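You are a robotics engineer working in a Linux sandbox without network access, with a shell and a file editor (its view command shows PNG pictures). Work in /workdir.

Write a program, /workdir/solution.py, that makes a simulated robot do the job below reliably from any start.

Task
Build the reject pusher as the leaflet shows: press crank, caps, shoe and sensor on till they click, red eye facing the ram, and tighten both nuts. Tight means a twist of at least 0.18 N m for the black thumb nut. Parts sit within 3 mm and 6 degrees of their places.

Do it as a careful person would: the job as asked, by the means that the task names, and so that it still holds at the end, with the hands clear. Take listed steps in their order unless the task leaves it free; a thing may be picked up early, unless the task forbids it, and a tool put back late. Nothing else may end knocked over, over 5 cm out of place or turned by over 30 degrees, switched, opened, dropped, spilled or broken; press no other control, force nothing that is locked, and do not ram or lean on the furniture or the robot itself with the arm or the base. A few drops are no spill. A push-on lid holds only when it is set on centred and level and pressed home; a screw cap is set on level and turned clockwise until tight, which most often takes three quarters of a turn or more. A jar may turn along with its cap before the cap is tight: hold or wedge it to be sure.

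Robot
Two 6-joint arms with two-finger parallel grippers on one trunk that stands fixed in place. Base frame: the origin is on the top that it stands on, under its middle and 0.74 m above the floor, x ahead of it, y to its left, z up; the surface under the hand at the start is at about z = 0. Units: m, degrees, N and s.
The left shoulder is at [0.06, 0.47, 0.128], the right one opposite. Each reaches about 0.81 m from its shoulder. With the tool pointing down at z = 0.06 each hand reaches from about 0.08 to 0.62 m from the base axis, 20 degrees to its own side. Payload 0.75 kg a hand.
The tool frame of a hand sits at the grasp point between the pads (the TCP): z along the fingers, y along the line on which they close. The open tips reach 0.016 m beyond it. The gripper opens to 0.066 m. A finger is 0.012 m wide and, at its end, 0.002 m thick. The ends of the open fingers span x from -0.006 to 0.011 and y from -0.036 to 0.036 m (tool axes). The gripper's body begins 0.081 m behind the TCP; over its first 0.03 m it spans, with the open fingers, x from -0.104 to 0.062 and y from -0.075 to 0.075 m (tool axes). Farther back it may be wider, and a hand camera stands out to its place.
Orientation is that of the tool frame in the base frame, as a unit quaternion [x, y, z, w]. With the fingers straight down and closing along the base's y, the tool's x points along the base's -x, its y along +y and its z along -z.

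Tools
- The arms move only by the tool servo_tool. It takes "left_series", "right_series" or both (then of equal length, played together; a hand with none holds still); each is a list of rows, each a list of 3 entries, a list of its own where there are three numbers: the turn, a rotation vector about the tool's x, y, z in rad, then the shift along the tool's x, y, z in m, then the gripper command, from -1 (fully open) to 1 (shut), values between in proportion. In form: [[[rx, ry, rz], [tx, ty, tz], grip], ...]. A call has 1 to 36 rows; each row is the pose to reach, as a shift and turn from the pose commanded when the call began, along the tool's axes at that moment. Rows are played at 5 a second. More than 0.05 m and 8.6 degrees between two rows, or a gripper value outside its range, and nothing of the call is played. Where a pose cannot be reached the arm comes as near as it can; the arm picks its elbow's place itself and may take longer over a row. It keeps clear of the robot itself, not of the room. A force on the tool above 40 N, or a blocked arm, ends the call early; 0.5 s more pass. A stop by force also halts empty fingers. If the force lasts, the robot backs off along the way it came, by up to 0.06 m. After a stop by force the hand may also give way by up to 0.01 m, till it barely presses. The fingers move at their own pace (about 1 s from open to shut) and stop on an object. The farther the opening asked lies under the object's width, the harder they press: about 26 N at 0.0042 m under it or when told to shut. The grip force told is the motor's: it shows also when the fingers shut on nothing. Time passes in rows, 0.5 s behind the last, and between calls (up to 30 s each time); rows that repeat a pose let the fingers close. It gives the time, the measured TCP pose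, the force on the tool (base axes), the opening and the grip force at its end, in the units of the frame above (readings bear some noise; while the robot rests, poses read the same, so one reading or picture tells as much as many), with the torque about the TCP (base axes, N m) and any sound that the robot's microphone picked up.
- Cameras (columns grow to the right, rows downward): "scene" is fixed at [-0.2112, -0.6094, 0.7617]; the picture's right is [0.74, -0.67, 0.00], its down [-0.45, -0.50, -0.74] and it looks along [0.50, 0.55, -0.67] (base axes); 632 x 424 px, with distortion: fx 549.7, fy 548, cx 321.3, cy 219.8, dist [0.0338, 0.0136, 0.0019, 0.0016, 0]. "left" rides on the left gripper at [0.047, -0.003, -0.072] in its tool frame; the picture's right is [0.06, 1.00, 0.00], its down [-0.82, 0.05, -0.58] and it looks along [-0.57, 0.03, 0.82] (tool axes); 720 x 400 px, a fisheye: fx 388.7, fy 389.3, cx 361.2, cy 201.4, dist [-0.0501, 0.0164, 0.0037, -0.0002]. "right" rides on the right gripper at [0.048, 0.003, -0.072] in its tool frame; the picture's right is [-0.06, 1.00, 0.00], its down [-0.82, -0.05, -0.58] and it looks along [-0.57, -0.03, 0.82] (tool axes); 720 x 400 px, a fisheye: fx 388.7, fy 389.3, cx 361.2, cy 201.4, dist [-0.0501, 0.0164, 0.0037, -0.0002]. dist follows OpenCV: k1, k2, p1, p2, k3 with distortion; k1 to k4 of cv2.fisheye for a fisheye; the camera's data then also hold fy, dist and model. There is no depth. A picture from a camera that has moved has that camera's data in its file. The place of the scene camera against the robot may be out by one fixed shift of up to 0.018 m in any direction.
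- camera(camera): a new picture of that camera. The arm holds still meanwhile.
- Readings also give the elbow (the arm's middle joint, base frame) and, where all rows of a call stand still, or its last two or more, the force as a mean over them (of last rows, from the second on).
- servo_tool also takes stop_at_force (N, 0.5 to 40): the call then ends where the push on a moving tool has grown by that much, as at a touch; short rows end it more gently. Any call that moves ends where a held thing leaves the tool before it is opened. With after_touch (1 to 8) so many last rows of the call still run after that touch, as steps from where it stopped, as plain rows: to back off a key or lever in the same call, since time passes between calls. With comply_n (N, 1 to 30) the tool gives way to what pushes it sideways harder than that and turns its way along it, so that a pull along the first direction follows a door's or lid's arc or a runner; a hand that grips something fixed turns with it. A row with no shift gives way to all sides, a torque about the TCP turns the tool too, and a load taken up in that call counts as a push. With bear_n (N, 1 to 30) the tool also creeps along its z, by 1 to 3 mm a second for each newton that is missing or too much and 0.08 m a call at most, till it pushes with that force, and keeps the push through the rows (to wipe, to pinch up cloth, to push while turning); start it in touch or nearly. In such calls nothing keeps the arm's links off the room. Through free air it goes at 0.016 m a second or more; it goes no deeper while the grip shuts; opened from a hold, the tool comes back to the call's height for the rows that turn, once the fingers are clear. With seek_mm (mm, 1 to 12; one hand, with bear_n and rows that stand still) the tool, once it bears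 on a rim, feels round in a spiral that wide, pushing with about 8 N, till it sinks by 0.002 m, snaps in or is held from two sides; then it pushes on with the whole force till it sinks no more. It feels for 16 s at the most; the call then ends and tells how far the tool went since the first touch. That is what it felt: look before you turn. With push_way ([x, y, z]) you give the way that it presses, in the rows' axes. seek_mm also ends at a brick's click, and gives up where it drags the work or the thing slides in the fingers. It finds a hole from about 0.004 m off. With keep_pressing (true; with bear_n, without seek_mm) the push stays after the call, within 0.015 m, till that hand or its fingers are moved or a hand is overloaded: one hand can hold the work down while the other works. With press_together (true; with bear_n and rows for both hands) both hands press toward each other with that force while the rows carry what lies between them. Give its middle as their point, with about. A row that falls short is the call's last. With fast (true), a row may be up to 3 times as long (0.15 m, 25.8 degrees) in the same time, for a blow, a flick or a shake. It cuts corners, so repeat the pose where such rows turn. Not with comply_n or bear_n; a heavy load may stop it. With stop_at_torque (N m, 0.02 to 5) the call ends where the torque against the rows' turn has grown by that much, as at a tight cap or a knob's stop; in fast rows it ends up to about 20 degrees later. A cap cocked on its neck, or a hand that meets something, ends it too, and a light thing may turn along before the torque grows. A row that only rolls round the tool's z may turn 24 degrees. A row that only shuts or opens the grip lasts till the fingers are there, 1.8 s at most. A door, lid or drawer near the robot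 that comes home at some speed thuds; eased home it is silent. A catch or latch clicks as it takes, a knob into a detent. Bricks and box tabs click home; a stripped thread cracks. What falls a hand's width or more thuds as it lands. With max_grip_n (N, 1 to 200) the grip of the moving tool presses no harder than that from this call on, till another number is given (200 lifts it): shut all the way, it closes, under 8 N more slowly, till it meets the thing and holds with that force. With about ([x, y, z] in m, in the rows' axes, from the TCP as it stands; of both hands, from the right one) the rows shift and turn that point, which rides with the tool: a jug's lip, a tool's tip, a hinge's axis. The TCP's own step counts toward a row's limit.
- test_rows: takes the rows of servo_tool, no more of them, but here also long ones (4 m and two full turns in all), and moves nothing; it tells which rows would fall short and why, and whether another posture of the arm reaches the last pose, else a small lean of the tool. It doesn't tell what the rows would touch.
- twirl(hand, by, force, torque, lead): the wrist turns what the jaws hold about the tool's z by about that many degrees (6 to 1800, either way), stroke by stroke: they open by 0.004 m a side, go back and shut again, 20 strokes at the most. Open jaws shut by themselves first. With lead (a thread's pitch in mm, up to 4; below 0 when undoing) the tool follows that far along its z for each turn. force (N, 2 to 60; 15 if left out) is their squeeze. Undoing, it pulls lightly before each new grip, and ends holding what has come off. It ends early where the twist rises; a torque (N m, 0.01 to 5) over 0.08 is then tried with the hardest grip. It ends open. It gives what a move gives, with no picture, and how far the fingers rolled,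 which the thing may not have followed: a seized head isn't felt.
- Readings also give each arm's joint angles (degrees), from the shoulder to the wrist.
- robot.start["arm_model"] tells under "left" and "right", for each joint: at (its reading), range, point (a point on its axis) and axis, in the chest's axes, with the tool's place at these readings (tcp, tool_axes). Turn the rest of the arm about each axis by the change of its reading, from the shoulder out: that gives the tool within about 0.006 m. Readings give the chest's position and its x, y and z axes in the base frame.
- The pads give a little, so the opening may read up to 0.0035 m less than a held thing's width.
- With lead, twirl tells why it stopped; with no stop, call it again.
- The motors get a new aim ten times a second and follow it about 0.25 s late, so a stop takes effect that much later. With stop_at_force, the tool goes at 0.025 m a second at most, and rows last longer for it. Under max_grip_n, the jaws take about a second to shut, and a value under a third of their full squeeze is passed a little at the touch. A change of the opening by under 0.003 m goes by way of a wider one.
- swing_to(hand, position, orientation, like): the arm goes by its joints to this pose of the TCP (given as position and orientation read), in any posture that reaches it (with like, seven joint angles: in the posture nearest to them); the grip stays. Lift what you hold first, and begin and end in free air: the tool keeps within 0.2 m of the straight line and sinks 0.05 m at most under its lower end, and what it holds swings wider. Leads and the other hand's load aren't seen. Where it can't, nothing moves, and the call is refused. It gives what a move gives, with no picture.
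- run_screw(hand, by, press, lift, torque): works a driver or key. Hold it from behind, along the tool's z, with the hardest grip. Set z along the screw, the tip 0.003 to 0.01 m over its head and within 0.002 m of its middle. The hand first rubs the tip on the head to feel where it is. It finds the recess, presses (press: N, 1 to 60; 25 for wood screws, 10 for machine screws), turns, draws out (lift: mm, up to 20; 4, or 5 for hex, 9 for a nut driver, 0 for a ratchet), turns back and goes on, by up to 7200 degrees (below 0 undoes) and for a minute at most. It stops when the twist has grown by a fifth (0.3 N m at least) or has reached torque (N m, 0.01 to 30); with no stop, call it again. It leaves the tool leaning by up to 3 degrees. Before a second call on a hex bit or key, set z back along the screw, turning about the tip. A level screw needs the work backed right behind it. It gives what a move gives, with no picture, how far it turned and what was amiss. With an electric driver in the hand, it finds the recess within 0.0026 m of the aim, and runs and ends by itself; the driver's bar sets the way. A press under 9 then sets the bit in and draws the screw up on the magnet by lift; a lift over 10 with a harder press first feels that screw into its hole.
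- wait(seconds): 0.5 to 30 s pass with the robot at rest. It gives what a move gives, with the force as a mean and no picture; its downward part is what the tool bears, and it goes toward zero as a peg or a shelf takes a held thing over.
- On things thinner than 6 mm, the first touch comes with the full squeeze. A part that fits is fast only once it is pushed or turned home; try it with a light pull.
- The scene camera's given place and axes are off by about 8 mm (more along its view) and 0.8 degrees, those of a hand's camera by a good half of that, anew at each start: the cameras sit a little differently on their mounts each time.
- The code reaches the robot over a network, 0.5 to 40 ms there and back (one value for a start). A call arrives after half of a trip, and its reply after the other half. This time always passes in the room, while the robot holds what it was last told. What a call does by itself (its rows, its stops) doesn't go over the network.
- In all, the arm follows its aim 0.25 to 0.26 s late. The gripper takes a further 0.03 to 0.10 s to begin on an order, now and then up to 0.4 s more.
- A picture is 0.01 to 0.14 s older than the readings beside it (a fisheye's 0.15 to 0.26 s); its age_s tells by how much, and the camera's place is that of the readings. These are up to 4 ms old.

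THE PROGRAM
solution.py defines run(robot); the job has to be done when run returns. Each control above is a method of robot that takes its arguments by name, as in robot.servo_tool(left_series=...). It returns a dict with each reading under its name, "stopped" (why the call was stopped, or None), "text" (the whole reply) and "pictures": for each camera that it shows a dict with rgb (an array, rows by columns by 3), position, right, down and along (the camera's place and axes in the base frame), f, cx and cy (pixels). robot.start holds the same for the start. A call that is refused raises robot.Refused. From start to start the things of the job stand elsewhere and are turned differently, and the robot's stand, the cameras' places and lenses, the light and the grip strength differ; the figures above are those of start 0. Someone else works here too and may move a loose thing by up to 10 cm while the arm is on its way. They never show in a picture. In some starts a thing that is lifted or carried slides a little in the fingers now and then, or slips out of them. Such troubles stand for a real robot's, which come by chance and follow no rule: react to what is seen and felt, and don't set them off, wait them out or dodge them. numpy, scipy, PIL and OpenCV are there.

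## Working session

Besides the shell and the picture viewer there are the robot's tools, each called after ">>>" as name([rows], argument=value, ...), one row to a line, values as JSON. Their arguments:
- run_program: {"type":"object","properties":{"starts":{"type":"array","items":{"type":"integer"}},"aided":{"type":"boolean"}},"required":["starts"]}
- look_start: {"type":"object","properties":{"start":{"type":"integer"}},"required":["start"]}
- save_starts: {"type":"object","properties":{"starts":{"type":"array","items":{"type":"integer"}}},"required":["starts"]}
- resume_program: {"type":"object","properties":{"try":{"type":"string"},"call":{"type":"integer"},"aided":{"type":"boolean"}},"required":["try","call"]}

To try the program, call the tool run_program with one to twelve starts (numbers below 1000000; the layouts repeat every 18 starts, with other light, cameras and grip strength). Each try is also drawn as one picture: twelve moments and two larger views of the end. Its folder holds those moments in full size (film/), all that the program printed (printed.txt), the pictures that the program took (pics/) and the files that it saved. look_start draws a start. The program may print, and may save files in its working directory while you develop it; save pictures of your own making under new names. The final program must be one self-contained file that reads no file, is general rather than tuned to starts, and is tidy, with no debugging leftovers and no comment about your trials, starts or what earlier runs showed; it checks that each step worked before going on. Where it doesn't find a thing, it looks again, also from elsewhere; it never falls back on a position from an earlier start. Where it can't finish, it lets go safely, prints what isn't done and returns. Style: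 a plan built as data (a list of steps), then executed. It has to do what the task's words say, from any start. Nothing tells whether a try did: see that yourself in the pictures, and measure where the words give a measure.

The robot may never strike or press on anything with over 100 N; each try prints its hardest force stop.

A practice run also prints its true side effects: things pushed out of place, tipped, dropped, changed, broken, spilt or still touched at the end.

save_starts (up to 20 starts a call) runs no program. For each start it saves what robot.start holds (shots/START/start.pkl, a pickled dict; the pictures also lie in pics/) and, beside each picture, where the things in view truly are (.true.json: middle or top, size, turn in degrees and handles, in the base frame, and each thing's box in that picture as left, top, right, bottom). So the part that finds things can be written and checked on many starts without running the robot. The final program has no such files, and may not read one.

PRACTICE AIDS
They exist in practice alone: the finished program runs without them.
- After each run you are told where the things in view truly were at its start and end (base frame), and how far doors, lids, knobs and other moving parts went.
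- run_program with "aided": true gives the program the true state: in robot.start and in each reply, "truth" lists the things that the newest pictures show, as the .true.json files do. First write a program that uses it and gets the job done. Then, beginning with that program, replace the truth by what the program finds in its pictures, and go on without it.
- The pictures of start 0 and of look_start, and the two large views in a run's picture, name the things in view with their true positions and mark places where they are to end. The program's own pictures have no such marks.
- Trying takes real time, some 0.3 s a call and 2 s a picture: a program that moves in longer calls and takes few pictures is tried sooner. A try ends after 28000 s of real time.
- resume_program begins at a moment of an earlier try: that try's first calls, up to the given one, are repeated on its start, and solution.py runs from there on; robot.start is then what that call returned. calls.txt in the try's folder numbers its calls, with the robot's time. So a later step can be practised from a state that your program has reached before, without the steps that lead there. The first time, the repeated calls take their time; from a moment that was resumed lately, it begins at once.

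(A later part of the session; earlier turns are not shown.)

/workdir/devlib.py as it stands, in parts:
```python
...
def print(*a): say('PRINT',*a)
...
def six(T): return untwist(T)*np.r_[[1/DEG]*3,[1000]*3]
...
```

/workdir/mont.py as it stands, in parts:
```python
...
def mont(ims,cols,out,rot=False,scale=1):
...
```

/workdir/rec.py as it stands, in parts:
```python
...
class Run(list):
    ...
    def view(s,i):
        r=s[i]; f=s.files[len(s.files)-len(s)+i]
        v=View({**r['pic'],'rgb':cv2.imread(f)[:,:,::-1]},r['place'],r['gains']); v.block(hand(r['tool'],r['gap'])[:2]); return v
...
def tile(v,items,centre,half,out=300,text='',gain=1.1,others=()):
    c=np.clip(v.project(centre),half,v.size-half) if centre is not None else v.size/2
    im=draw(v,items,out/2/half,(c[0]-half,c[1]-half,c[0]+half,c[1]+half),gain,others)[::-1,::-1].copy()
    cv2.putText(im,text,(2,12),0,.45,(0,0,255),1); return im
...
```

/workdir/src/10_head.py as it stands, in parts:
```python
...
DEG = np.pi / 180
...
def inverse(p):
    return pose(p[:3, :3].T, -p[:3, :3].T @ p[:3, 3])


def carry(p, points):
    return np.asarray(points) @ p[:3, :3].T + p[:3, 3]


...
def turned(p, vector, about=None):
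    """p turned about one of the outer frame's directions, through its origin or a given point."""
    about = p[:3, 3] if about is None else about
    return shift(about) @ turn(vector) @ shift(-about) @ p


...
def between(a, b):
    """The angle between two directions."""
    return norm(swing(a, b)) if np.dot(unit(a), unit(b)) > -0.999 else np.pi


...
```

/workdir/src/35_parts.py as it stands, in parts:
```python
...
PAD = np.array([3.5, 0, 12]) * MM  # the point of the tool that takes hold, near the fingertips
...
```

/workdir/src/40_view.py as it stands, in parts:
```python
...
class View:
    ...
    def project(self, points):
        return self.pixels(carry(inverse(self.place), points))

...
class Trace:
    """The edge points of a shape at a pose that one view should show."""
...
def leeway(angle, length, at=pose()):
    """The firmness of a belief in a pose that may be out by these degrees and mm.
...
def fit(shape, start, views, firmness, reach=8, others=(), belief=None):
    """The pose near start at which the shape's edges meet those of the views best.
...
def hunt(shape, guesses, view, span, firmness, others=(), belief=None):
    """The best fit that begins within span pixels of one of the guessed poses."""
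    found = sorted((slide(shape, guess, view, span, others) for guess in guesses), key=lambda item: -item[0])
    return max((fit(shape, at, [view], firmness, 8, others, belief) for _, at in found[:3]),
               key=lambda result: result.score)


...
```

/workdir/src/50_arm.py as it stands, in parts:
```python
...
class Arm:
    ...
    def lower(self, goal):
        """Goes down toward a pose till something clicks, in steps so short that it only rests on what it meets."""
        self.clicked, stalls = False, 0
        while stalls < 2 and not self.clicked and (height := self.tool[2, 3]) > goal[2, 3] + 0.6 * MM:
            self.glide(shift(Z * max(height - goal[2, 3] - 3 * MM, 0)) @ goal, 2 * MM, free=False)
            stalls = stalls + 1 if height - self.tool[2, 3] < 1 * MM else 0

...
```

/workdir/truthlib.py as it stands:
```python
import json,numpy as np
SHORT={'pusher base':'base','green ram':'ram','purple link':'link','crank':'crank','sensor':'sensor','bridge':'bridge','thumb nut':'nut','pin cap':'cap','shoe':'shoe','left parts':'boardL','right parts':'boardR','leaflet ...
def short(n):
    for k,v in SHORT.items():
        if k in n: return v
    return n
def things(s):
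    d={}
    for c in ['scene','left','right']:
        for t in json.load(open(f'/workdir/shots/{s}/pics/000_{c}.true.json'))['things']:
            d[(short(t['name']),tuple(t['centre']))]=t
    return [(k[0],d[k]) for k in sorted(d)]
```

View /workdir/v/a.png

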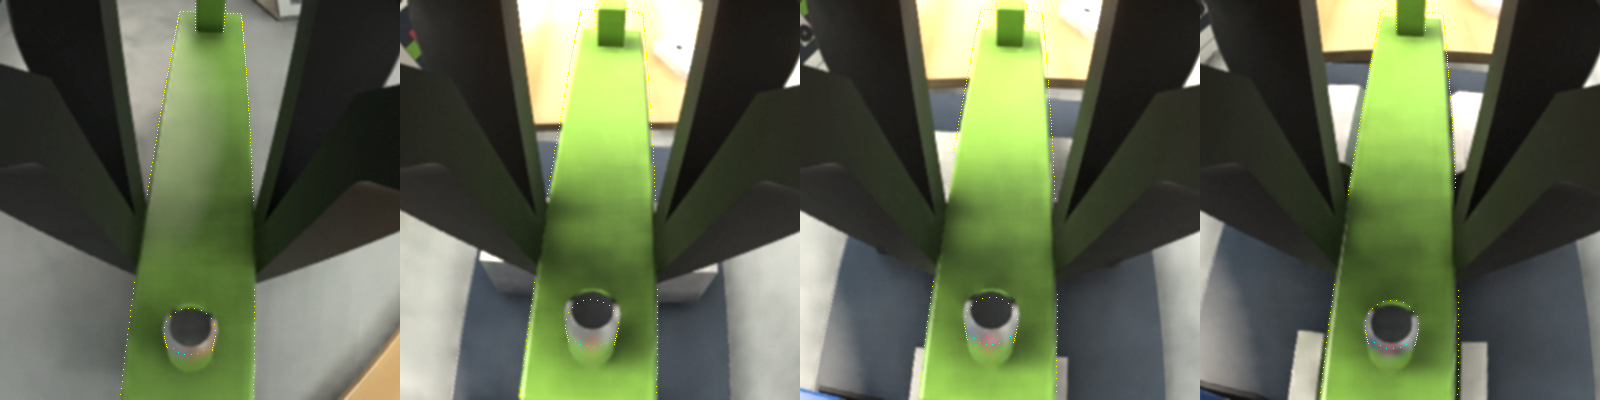

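```bash
cd /workdir && cat > slidet.py <<'E'
from rec import *
from truthlib import short
def apart(sh,a,b,v):
    t=Trace(sh,a,v); d=np.sum((v.project(carry(b,t.points))-t.pixels)*t.out,1)[t.outline]; return np.sqrt(np.mean(d**2)),np.std(d)
for d in sorted(sum([glob.glob('runs/'+p) for p in sys.argv[1].split(',')],[])):
    try: R=Run(d[5:])
    except Exception: continue
    if not any(r['truth'] for r in R): continue
    for i,r in enumerate(R):
        if r['tag'] in('pick_up','put_on','set_down','lay_in') and r['fits'] and r['truth']:
            n,at,sc,start=r['fits'][0][:4]; sh=globals()[n]
            T=[t for t in r['truth'] if short(t['name'])==n.lower()]
            if not T or n=='BASE': continue
            mid=lambda a:(carry(a,sh.points).min(0)+carry(a,sh.points).max(0))/2
            t=min(T,key=lambda t:norm(t['centre']-mid(at))); e=lambda a:(mid(a)-t['centre'])*1000
            if r['tag']=='pick_up' and R[i-1]['tag']=='inspect': ref=e(at)
            if r['tag']=='pick_up' and 'inspect' in(R[i-1]['tag'],R[i-2]['tag']): continue
            v=R.view(i); held=inverse(r['tool'])@start; slid=leeway([0.5,2.5,0.5],[1.2,0.5,1.2],held)
            near=fit(sh,start,[v],leeway(.25,.5),8)
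            mv=hunt(sh,[r['tool']@turned(held,Y*a*DEG,PAD) for a in(-8,-4,0,4,8)],v,24,slid,(),start)
            if mv.score>near.score+.05:
                print(d[5:],i,n,f'near {near.score:.2f} mv {mv.score:.2f} thr {.05+4/mv.count:.2f} px %.1f %.1f'%apart(sh,near.at,mv.at,v),'jump',six(inverse(start)@mv.at).round(1),'err near',(e(near.at)-ref).round(1),'mv',(e(mv.at)-ref).round(1),'tilt',round(between(near.at[:3,2],Z)/DEG),round(between(mv.at[:3,2],Z)/DEG),t['tilt'])
E
python slidet.py '017*,018*,019*,020*,022*' | sed -E 's/ +/ /g'
```

```text
017_start0 38 SENSOR near 0.50 mv 0.55 thr 0.09 px 0.6 0.5 jump [ 0.6 0.4 -0. -0.6 0.3 0.6] err near [ 0.9 -0. -2.3] mv [ 1. 0.2 -1.9] tilt 0 1 1
017_start0 39 SENSOR near 0.54 mv 0.60 thr 0.09 px 0.3 0.3 jump [ 0.7 0.3 0.1 -0.2 0. 0.1] err near [ 0.1 -0.1 -2.2] mv [ 0.1 -0. -2.2] tilt 0 1 1
017_start0 40 SENSOR near 0.58 mv 0.64 thr 0.09 px 0.3 0.3 jump [ 0.6 0.3 0.2 -0.1 0.2 -0. ] err near [ 0.2 0.1 -1.7] mv [ 0.2 0. -1.8] tilt 0 1 1
017_start0 56 RAM near 0.33 mv 0.62 thr 0.08 px 2.0 2.0 jump [-0. -2.8 -0.6 -1.6 0. 2.1] err near [ 0.3 -1.3 0.3] mv [ 0.9 -3. 1.9] tilt 0 3 0
017_start0 91 NUT near 0.64 mv 0.69 thr 0.09 px 0.3 0.1 jump [-0.1 -0.3 0.1 0.4 -0.1 0.6] err near [0.3 0.9 1.5] mv [0.1 0.6 1.9] tilt 1 0 1
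020_start1 37 SENSOR near 0.28 mv 0.44 thr 0.09 px 0.3 0.2 jump [ 0.5 -0.6 0. -0.1 0.5 1. ] err near [ 1.2 -1.2 -2.4] mv [ 0.9 -0.9 -1.8] tilt 1 2 0
020_start1 38 SENSOR near 0.38 mv 0.70 thr 0.09 px 1.8 1.3 jump [-0.2 3. -0. -1.7 -0.4 0.3] err near [ 1.6 -0.1 -0.4] mv [ 1.5 0.6 -0. ] tilt 0 3 2
020_start1 80 NUT near 0.49 mv 0.76 thr 0.09 px 0.5 0.1 jump [ 0.6 0.3 -0. 0.2 -0.2 1.7] err near [-0. 0. 0.3] mv [-0.5 -0.3 1.2] tilt 0 1 0
020_start1 105 LINK near 0.62 mv 0.67 thr 0.07 px 1.2 0.8 jump [ 0. 1.1 0. -1.8 -0.1 -1.3] err near [ 0.2 -0. 0.9] mv [ 0.1 -1.6 -1.2] tilt 0 1 0
020_start1 106 LINK near 0.55 mv 0.78 thr 0.07 px 0.8 0.5 jump [-0.1 -2.3 -0. 0.4 -0.1 1.8] err near [ 1.4 0.7 -1.2] mv [1.3 0.9 0.5] tilt 0 2 2
020_start1 114 CAP near 0.25 mv 0.47 thr 0.14 px 0.4 0.1 jump [ 0.9 3.5 -0. -0.9 0.2 0. ] err near [-0.2 -0.1 -0.2] mv [-0.3 -0.2 -0.1] tilt 1 3 0
020_start1 115 CAP near 0.28 mv 0.37 thr 0.14 px 0.2 0.1 jump [-0.1 -0.4 -0. -0.1 0. 0.8] err near [-1.2 -0.3 -0.2] mv [-1.2 0. 0.4] tilt 0 1 2
020_start1 116 CAP near 0.20 mv 0.29 thr 0.14 px 0.2 0.2 jump [-0.3 -1. -0. -0.3 0.1 0.8] err near [-1.2 0.1 0.4] mv [-1.2 0.4 1. ] tilt 1 2 2
020_start1 117 CAP near 0.28 mv 0.36 thr 0.14 px 0.2 0.1 jump [-0.2 -0.5 -0. -0.3 -0. 0.7] err near [-1.3 0.2 0.9] mv [-1.4 0.5 1.5] tilt 1 1 1
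020_start1 118 CAP near 0.33 mv 0.41 thr 0.14 px 0.2 0.1 jump [-0.1 -0.3 -0. -0.3 0. 0.6] err near [-1.4 0.2 1. ] mv [-1.4 0.5 1.5] tilt 1 1 1
020_start1 119 CAP near 0.29 mv 0.41 thr 0.14 px 0.2 0.1 jump [-0.3 -0.8 -0. -0.2 0. 0.7] err near [-1.3 0.2 1.1] mv [-1.4 0.6 1.7] tilt 1 1 1
020_start1 128 CAP near 0.19 mv 0.35 thr 0.13 px 0.4 0.1 jump [-2.5 -0.6 0. 0.4 -0.6 0.4] err near [ 0. 1.4 -0.7] mv [ 0. 1.2 -0.3] tilt 1 3 3
020_start1 129 CAP near 0.33 mv 0.53 thr 0.13 px 0.5 0.3 jump [-2.9 -1.1 -0. 0.3 -0.4 0.2] err near [-1. 0.6 0.2] mv [-1.2 0.6 0.3] tilt 2 3 0
020_start1 130 CAP near 0.45 mv 0.54 thr 0.13 px 0.2 0.0 jump [-0.4 -0.2 -0. 0.1 -0.2 0.5] err near [-0.6 1.2 -0.3] mv [-0.6 0.9 0. ] tilt 1 0 5
020_start15 38 SENSOR near 0.72 mv 0.84 thr 0.09 px 0.6 0.6 jump [ 1.4 0.2 0.1 0. -0.1 -0.6] err near [ 1.9 3.7 -0.6] mv [ 1.4 3.6 -1.4] tilt 0 1 1
020_start15 39 SENSOR near 0.74 mv 0.84 thr 0.09 px 0.6 0.6 jump [-1.8 -0.1 -0.3 -0.1 0.2 1.2] err near [ 1.7 2.9 -2.4] mv [ 2.4 3. -1.1] tilt 1 2 2
020_start16 37 SENSOR near 0.54 mv 0.73 thr 0.09 px 1.2 0.9 jump [-0.7 -2.1 -0.1 0.7 -0.4 0.4] err near [0.7 0.1 0.6] mv [0.4 0.3 0.9] tilt 2 1 1
020_start16 38 SENSOR near 0.72 mv 0.88 thr 0.09 px 0.4 0.2 jump [0.1 0.8 0.2 0.2 0.1 1.1] err near [-2.8 1.2 1.4] mv [-2.7 1.4 2.3] tilt 0 1 1
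020_start16 99 NUT near 0.61 mv 0.66 thr 0.09 px 0.3 0.3 jump [ 0.6 2.1 -0.2 -0.4 0.1 0.4] err near [ 5.8 -0.9 1.5] mv [ 5.9 -0.9 1.8] tilt 0 2 0
020_start16 118 LINK near 0.73 mv 0.78 thr 0.08 px 0.3 0.3 jump [-0. -1.5 -0. -0. -0. 0.1] err near [-2.3 -0.1 -1. ] mv [-2. 0.4 -0.7] tilt 1 2 2
020_start16 122 LINK near 0.50 mv 0.79 thr 0.08 px 1.6 1.6 jump [-0.1 -5.1 0. 0. 0. 0.4] err near [-3.4 -0.6 -1.4] mv [-2.5 0.6 0.2] tilt 1 6 5
020_start16 126 LINK near 0.57 mv 0.70 thr 0.07 px 1.3 1.3 jump [-0.1 -4.1 -0. -0.6 -0.1 -0.4] err near [-2.9 -0.5 -1.6] mv [-1.9 1.1 -0.8] tilt 2 5 5
020_start16 129 LINK near 0.60 mv 0.79 thr 0.07 px 0.8 0.8 jump [ 0.1 -3. 0. -0.7 -0. -0.2] err near [-2.3 -0.8 -0.8] mv [-1.5 0.6 -0.4] tilt 1 4 3
020_start16 132 LINK near 0.69 mv 0.81 thr 0.07 px 0.7 0.5 jump [-0.1 -1.9 -0.1 0.1 -0. 0. ] err near [-1.2 0.4 -1.1] mv [-1.4 -0.2 -0. ] tilt 2 3 2
020_start16 147 CAP near 0.25 mv 0.35 thr 0.14 px 0.2 0.0 jump [-0.5 -0.2 0. 0.1 -0.3 0.5] err near [0.2 1.7 2.9] mv [0.1 1.5 3.3] tilt 1 1 3
020_start16 148 CAP near 0.26 mv 0.38 thr 0.14 px 0.3 0.1 jump [-0.1 -0.1 0. 0.1 -0.3 0.7] err near [1. 0.7 2.1] mv [1. 0.4 2.6] tilt 1 1 3
020_start16 149 CAP near 0.31 mv 0.40 thr 0.14 px 0.3 0.1 jump [-0.1 -0.1 0. 0.1 -0.2 0.7] err near [0.9 1.2 2.7] mv [0.9 0.9 3.2] tilt 1 1 3
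020_start16 156 CAP near 0.32 mv 0.49 thr 0.14 px 0.3 0.0 jump [-0.1 1.3 0. -0.3 -0.2 0.4] err near [2.6 2.3 1.2] mv [2.6 2.2 1.5] tilt 0 2 2
020_start5 46 CRANK near 0.71 mv 0.78 thr 0.08 px 0.6 0.6 jump [-0.2 -0.5 0.2 0.9 -0.1 -0.6] err near [-0.1 0.3 -0.5] mv [-0.1 0.3 -0.5] tilt 0 1 0
020_start5 111 CAP near 0.22 mv 0.48 thr 0.14 px 0.7 0.3 jump [ 5.3 -1.4 -0. 0.4 1.7 -0.4] err near [1.4 1.2 1.6] mv [1.5 1.2 1.5] tilt 2 5 0
020_start5 112 CAP near 0.26 mv 0.58 thr 0.14 px 0.6 0.1 jump [ 6.1 -1.5 -0. 0.1 0.5 -0. ] err near [0.9 1.7 0.9] mv [0.9 2. 0.6] tilt 1 6 1
020_start5 113 CAP near 0.31 mv 0.67 thr 0.14 px 0.6 0.1 jump [ 6.1 -1.5 -0. 0.1 0.3 -0. ] err near [1.6 0.7 1.4] mv [1.6 1. 1.1] tilt 0 6 1
020_start6 37 SENSOR near 0.72 mv 0.85 thr 0.10 px 0.7 0.5 jump [0.1 1.4 0.1 1.5 0.1 0.8] err near [-0.9 -0.5 -0.5] mv [-0.4 -0.6 0.9] tilt 90 89 90
020_start6 44 SENSOR near 0.70 mv 0.75 thr 0.10 px 0.5 0.4 jump [-0. -1.8 -0.1 -0.2 0.1 0.9] err near [-0.6 -0.1 -0.9] mv [-0.6 -0.1 -1. ] tilt 89 91 90
020_start6 75 RAM near 0.58 mv 0.73 thr 0.08 px 1.0 0.9 jump [-0.1 0.8 0.2 -0.7 0.2 -1.2] err near [ 0.1 -0.9 1.6] mv [ 0.4 -0.4 0.4] tilt 0 1 0
020_start6 76 RAM near 0.62 mv 0.72 thr 0.08 px 1.2 1.1 jump [-0.1 1. 0.3 -0.9 0.3 -1.5] err near [ 0.9 -1.7 2.2] mv [ 1.2 -1. 0.8] tilt 1 1 0
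020_start6 77 RAM near 0.64 mv 0.72 thr 0.08 px 1.2 1.1 jump [-0.1 1.1 0.3 -1. 0.3 -1.6] err near [ 0.9 -0.8 2.3] mv [ 1.2 -0. 0.8] tilt 1 1 0
020_start6 96 NUT near 0.65 mv 0.70 thr 0.09 px 0.2 0.0 jump [-0.1 -0.1 -0. -0.1 -0.2 0.4] err near [-0.5 -2.8 1.6] mv [-0.4 -2.9 1.9] tilt 0 0 0
020_start6 125 CAP near 0.49 mv 0.57 thr 0.14 px 0.7 0.6 jump [-2.4 2.3 0. 0.1 0.2 0.2] err near [-0.4 0.7 0.2] mv [-0.1 0.7 0. ] tilt 0 3 0
020_start6 126 CAP near 0.26 mv 0.38 thr 0.13 px 1.2 0.9 jump [-2.7 2. 0.1 -0.1 -0.4 0.4] err near [4.9 0.6 0. ] mv [4.5 0.6 0.4] tilt 1 3 1
020_start6 127 CAP near 0.34 mv 0.47 thr 0.13 px 0.3 0.1 jump [-0.4 0.6 0. -0.2 -0.2 0.6] err near [4.2 1. 0.9] mv [4.2 0.8 1.2] tilt 0 1 2
020_start6 128 CAP near 0.34 mv 0.50 thr 0.13 px 0.4 0.2 jump [-0.9 1.2 0. -0.2 -0.2 0.5] err near [4.2 1. 0.8] mv [4.3 0.9 1.1] tilt 0 2 2
020_start6 129 CAP near 0.36 mv 0.48 thr 0.13 px 0.3 0.1 jump [ 0.7 -0.6 -0. -0.1 -0.2 0.9] err near [4.1 0.5 1. ] mv [4. 0.2 1.7] tilt 1 1 3
020_start9 38 SENSOR near 0.74 mv 0.85 thr 0.10 px 0.2 0.1 jump [-7.1 -0.2 -0.1 0.1 -3.9 0.1] err near [ 6.7 -3.8 -2.5] mv [ 7.8 -5.3 -2.5] tilt 0 7 11
020_start9 39 SENSOR near 0.70 mv 0.84 thr 0.10 px 0.1 0.1 jump [-7.2 -0.2 -0.1 0.3 -3.8 0.1] err near [ 7.5 -3.2 -3.3] mv [ 8.6 -4.6 -3.3] tilt 0 7 11
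020_start9 58 RAM near 0.52 mv 0.57 thr 0.08 px 0.9 0.9 jump [ 0.5 1.5 0.1 0.7 0.2 -0.5] err near [0. 0.6 1.8] mv [0.6 1. 1.1] tilt 0 1 1
020_start9 75 NUT near 0.70 mv 0.80 thr 0.09 px 0.5 0.1 jump [ 0. -0.1 0.1 0.4 -0.4 1.5] err near [-0.9 -0.5 0.4] mv [-1.4 -0.4 1.3] tilt 0 0 0
020_start9 91 NUT near 0.53 mv 0.67 thr 0.09 px 0.9 0.8 jump [ 2.1 -3.3 0.1 0.9 0.5 0.4] err near [ 0.2 0.6 -0.3] mv [0.2 0.8 0.1] tilt 0 4 0
020_start9 92 NUT near 0.51 mv 0.68 thr 0.09 px 0.9 0.8 jump [ 2.3 -3.8 -0. 0.8 0.6 0.2] err near [-0. -0.2 -0.5] mv [ 0. -0.1 -0.1] tilt 1 4 1
020_start9 98 NUT near 0.64 mv 0.78 thr 0.08 px 0.7 0.1 jump [ 0. -0. -0.1 0.5 0.8 1.7] err near [ 0.8 -0.7 0.7] mv [ 0.7 -0.2 1.7] tilt 0 0 0
020_start9 123 CAP near 0.47 mv 0.69 thr 0.13 px 0.5 0.3 jump [-0. 1.6 -0. 0.4 -0. -0.1] err near [ 0.7 -0.7 -0.3] mv [ 0.6 -1. -0.1] tilt 99 98 97
020_start9 124 CAP near 0.48 mv 0.61 thr 0.13 px 0.2 0.0 jump [ 0. 0.2 0. 0.4 -0. 0.5] err near [ 0.6 -0.6 -1.6] mv [ 0.6 -0.9 -1.2] tilt 90 90 89
020_start9 130 CAP near 0.44 mv 0.60 thr 0.13 px 0.2 0.1 jump [-0.1 0.1 0. 0.8 -0.1 -0.1] err near [-0.3 0.8 0.5] mv [-0.3 0.6 1. ] tilt 89 89 88
020_start9 131 CAP near 0.43 mv 0.58 thr 0.13 px 0.2 0.0 jump [-0.2 0.3 0. 0.5 0. 0.4] err near [-0. 0.4 -0.2] mv [-0. 0.2 0.2] tilt 90 90 90
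020_start9 137 CAP near 0.48 mv 0.75 thr 0.13 px 0.5 0.2 jump [-0.1 2. -0. 0.6 -0.1 -0.5] err near [-0.1 0.1 -0.1] mv [-0.2 -0. 0.2] tilt 89 87 89
020_start9 138 CAP near 0.45 mv 0.73 thr 0.13 px 0.5 0.3 jump [-0.1 2.3 0. 0.1 0. 0.3] err near [ 0.4 0.7 -0.2] mv [0.4 0.6 0.1] tilt 90 88 90
020_start9 144 CAP near 0.34 mv 0.47 thr 0.13 px 0.4 0.1 jump [ 0.2 0.5 0. 1.1 -0.1 -0.3] err near [-0.7 1.2 -0.6] mv [-0.6 0.9 0. ] tilt 90 90 88
020_start9 145 CAP near 0.42 mv 0.59 thr 0.13 px 0.4 0.2 jump [ 0.1 0.8 -0. 0.5 0. 0.4] err near [-0.8 0.9 0.4] mv [-0.8 0.6 0.9] tilt 90 89 88
022_start0 38 SENSOR near 0.55 mv 0.67 thr 0.09 px 0.5 0.5 jump [-0.6 -0.2 0.3 -0.1 -0.4 0.1] err near [-0.2 0.5 -1.5] mv [-0.3 0.5 -1.6] tilt 0 1 1
022_start0 39 SENSOR near 0.56 mv 0.64 thr 0.09 px 0.4 0.4 jump [ 0.4 0.6 0.1 -0.1 0. -0.2] err near [ 0.4 -0. -2. ] mv [ 0.3 -0.1 -2.1] tilt 0 1 1
022_start0 47 CRANK near 0.70 mv 0.76 thr 0.07 px 0.3 0.2 jump [ 0.4 0.6 -0.2 -0.2 0.1 0.5] err near [-0.9 0.2 -0.3] mv [-0.9 0.2 -0.1] tilt 1 1 0
022_start0 57 RAM near 0.45 mv 0.57 thr 0.08 px 1.4 1.4 jump [ 0. -2.9 -0.3 -1.8 0.2 2.6] err near [ 0.4 -1.1 0.8] mv [ 0.9 -2.6 2.2] tilt 0 3 0
022_start0 58 RAM near 0.49 mv 0.58 thr 0.08 px 2.9 2.6 jump [ 0. 6. 0.3 0.6 -0.1 -4.3] err near [-0.7 3.9 1. ] mv [-0.8 2.1 -3.8] tilt 0 6 3
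022_start0 59 RAM near 0.50 mv 0.57 thr 0.08 px 1.1 1.1 jump [ 0.5 2.8 0.3 1. 0.3 -1.5] err near [-0.6 4.4 0.9] mv [-0.5 2.8 -0.3] tilt 1 3 3
022_start0 60 RAM near 0.40 mv 0.51 thr 0.08 px 3.0 3.0 jump [-0. -0.2 0. -0.6 -0.7 -0.7] err near [-0.3 3.9 -0.6] mv [-1.2 4.8 -1.2] tilt 0 0 1
022_start0 101 NUT near 0.61 mv 0.80 thr 0.08 px 0.7 0.1 jump [ 0.2 0.2 -0.1 0.7 -0.6 1.7] err near [ 0.1 -0.3 0.7] mv [-0.5 -0.3 1.7] tilt 0 0 0
022_start0 182 LINK near 0.45 mv 0.79 thr 0.08 px 3.6 3.1 jump [-0.1 3.8 0.2 -0.4 -0. 0.8] err near [-0.5 0.4 -1.3] mv [-0.4 0. -0.2] tilt 1 3 5
022_start0 186 LINK near 0.51 mv 0.71 thr 0.08 px 0.9 0.9 jump [ 0. 4.2 -0.1 0.1 -0. -0. ] err near [-0.4 -2.6 0.2] mv [-0.2 -0.9 -0.5] tilt 0 4 5
022_start0 190 LINK near 0.62 mv 0.68 thr 0.08 px 0.4 0.4 jump [ 0. 2.5 -0.1 0.4 -0. -0. ] err near [-0.3 -1.4 -0.8] mv [-0.2 -0.3 -1. ] tilt 0 2 3
022_start0 191 LINK near 0.60 mv 0.67 thr 0.08 px 0.4 0.4 jump [ 0. 2.4 -0.1 0.8 -0.1 -0.2] err near [-0.8 -1.3 -1.1] mv [-0.7 -0.1 -1.2] tilt 1 2 3
022_start0 192 LINK near 0.33 mv 0.72 thr 0.08 px 3.6 3.4 jump [ 0. -4.6 -0.3 1.7 -0.1 -0.3] err near [-0.3 -0.9 -0.9] mv [-0.1 0. -0.9] tilt 0 5 4
022_start0 194 LINK near 0.63 mv 0.71 thr 0.08 px 1.2 1.2 jump [ 0.1 -0.8 -0.2 -0.7 -0.2 1.3] err near [-0.4 -1.1 -2. ] mv [-0.1 -1. -1.2] tilt 1 1 0
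022_start0 195 LINK near 0.64 mv 0.70 thr 0.08 px 1.2 1.2 jump [ 0.1 -1. -0.4 0.1 -0.2 0.8] err near [-0.5 -0.6 -1.7] mv [-0.3 -0.5 -0.8] tilt 0 1 1
022_start0 209 LINK near 0.37 mv 0.72 thr 0.08 px 4.0 3.6 jump [ 0.1 6.1 0.2 0.1 -0. 0.5] err near [-0.9 -1. -0.8] mv [-0.7 -0.4 -0.1] tilt 1 6 7
022_start0 210 LINK near 0.61 mv 0.69 thr 0.08 px 0.5 0.5 jump [ 0. 2.9 -0.3 -0.1 0. 0.1] err near [-0.6 -1.2 -0.3] mv [-0.4 -0. -0.7] tilt 1 2 3
022_start0 236 CAP near 0.26 mv 0.38 thr 0.13 px 0.4 0.2 jump [ 0.4 -0.4 -0. -0.6 -0.3 0.8] err near [-0.2 -0.1 0.7] mv [-0.2 -0.1 1.2] tilt 3 3 0
022_start0 246 CAP near 0.47 mv 0.55 thr 0.13 px 0.1 0.1 jump [ 1.3 0.2 -0. -0.1 0.6 1.2] err near [0.6 0.3 1. ] mv [0.4 0. 1.6] tilt 3 2 1
022_start0 247 CAP near 0.40 mv 0.46 thr 0.13 px 0.2 0.1 jump [-2.1 -0.7 0. 0.2 -0.2 0.1] err near [0.3 0.2 1.3] mv [0.4 0.2 1.3] tilt 1 3 4
022_start0 248 CAP near 0.34 mv 0.47 thr 0.13 px 0.3 0.2 jump [-2.6 -0.7 0. 0.1 -0.2 0.2] err near [0.1 0.5 1.9] mv [0.2 0.5 1.9] tilt 0 3 3
022_start0 254 CAP near 0.21 mv 0.39 thr 0.13 px 0.6 0.3 jump [ 0.5 1.8 0. -0.5 0. 0.6] err near [ 0.2 -0.5 0.1] mv [-0.1 -0.5 0.6] tilt 0 2 0
022_start0 255 CAP near 0.50 mv 0.62 thr 0.13 px 0.2 0.1 jump [ 0.5 2.4 -0. -0.3 0.1 -0. ] err near [1. 0.3 1.5] mv [1. 0.4 1.4] tilt 1 3 1
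022_start0 256 CAP near 0.46 mv 0.64 thr 0.13 px 0.2 0.1 jump [ 0.3 1.4 -0. -0.2 0.1 0.3] err near [-0. 0.6 1.4] mv [-0. 0.6 1.6] tilt 1 2 1
022_start0 258 CAP near 0.57 mv 0.68 thr 0.13 px 0.2 0.1 jump [ 0.3 1.2 0. -0.2 -0. 0.2] err near [0.4 0.1 2. ] mv [0.4 0.1 2.1] tilt 0 2 3
022_start4 37 SENSOR near 0.76 mv 0.87 thr 0.09 px 0.4 0.2 jump [ 0.3 0.9 0.1 -0.6 0.1 0.2] err near [-0.1 -0. 1. ] mv [-0.1 -0.2 1.2] tilt 1 1 0
022_start4 58 RAM near 0.23 mv 0.51 thr 0.06 px 7.1 6.3 jump [ 1. 7.2 0. -1.9 0.3 -4.1] err near [-0.4 1. 4.6] mv [-0.1 2.1 -1.3] tilt 1 8 5
022_start4 59 RAM near 0.20 mv 0.51 thr 0.06 px 5.1 4.5 jump [-0. 4.6 -0.1 -0.6 -0.1 -3.6] err near [-0.9 0.3 4.4] mv [-0.9 0.2 0.1] tilt 0 4 4
022_start4 60 RAM near 0.41 mv 0.47 thr 0.07 px 4.8 4.8 jump [-0.2 3.3 0.1 0.1 -0.3 0.4] err near [-1.1 0.6 3. ] mv [-1.1 -0.7 3.3] tilt 1 3 0
022_start4 61 RAM near 0.44 mv 0.51 thr 0.07 px 5.1 5.0 jump [-0.1 3. 0.2 0.6 0. 0.5] err near [-0.9 1.5 2.9] mv [-0.9 -0.4 3.2] tilt 1 3 0
022_start4 62 RAM near 0.41 mv 0.53 thr 0.06 px 7.8 7.8 jump [ 0.1 3.3 0.2 3.7 0.1 -0.3] err near [-1.2 0.8 3. ] mv [-1.5 -3.7 2.3] tilt 1 3 0
022_start4 70 RAM near 0.60 mv 0.65 thr 0.08 px 0.5 0.4 jump [ 0.3 1.4 -0.2 1. -0.1 -2.1] err near [-0.5 -0.7 -0.4] mv [-0.4 -1.1 -1.3] tilt 1 2 0
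022_start4 71 RAM near 0.57 mv 0.69 thr 0.08 px 0.5 0.4 jump [ 1. -0.8 -0.2 -0.8 0.4 -0.2] err near [-0.1 -0.5 -0.6] mv [ 0. 0.4 -0.9] tilt 1 2 1
022_start4 82 BRIDGE near 0.50 mv 0.59 thr 0.07 px 0.4 0.1 jump [-0.6 -0.1 -0.1 -0. 1. -0.1] err near [-2.1 0.9 0.8] mv [-1.3 0.8 0.4] tilt 0 1 1
022_start4 92 NUT near 0.53 mv 0.60 thr 0.09 px 0.1 0.0 jump [-0.1 0.1 0. 0.2 -0.1 -0.5] err near [-0.6 0.9 0.7] mv [-0.5 1. 0.5] tilt 0 0 0
```

```bash
cd /workdir && cat > /tmp/t.py <<'E'
import sys; sys.path.insert(0,'/workdir')
from rec import *
ims=[]
for run,idx in (('022_start0',(101,129,236,246,254)),('022_start4',(92,)),('020_start9',(75,)),('020_start1',(114,))):
  R=Run(run)
  for i in idx:
    v=R.view(i); n,at,sc,start,o=R[i]['fits'][0]; sh=globals()[n]
    near=fit(sh,start,[v],leeway(.25,.5),8); print(i,near.score,six(inverse(start)@near.at))
    ims.append(tile(v,[(sh,near.at)],carry(start,sh.middle),75 if n=='NUT' else 55,380,gain=2.2 if n=='NUT' else 1.1))
mont(ims,4,'/workdir/v/a.png')
E
python /tmp/t.py; python -c "
from truthlib import *
for s in (0,4):
  for n,t in things(s):
    if n in('nut','cap'): print(n,t.get('size'),t['foot_top_z'])"
```

```text
101 0.6084499656872843 [ 0.08  0.09 -0.03  0.3  -0.22  0.67]
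129 0.7571199858484566 [-0.07 -0.01  0.03 -0.2  -0.28  0.94]
236 0.26315334792181777 [ 0.02 -0.02 -0.   -0.64 -0.38  0.33]
246 0.47276286210349855 [ 0.02 -0.05 -0.   -0.14  0.75  0.62]
254 0.21308234630524847 [ 0.01  0.06  0.   -0.   -0.11  0.15]
92 0.5335233195013436 [-0.01  0.02  0.01  0.27  0.02 -0.3 ]
75 0.6969151195144548 [ 0.09  0.06  0.01  0.09 -0.    0.65]
114 0.24872151063675535 [ 0.01  0.01 -0.   -0.46  0.03 -0.1 ]
cap [0.018, 0.018, 0.013] [0.0, 0.013]
cap [0.018, 0.018, 0.013] [0.008, 0.021]
nut [0.026, 0.026, 0.015] [0.0, 0.015]
nut [0.026, 0.026, 0.015] [0.0, 0.015]
cap [0.018, 0.018, 0.013] [0.0, 0.013]
cap [0.018, 0.018, 0.013] [0.0, 0.013]
nut [0.026, 0.026, 0.015] [0.0, 0.015]
nut [0.026, 0.026, 0.015] [0.0, 0.015]
```

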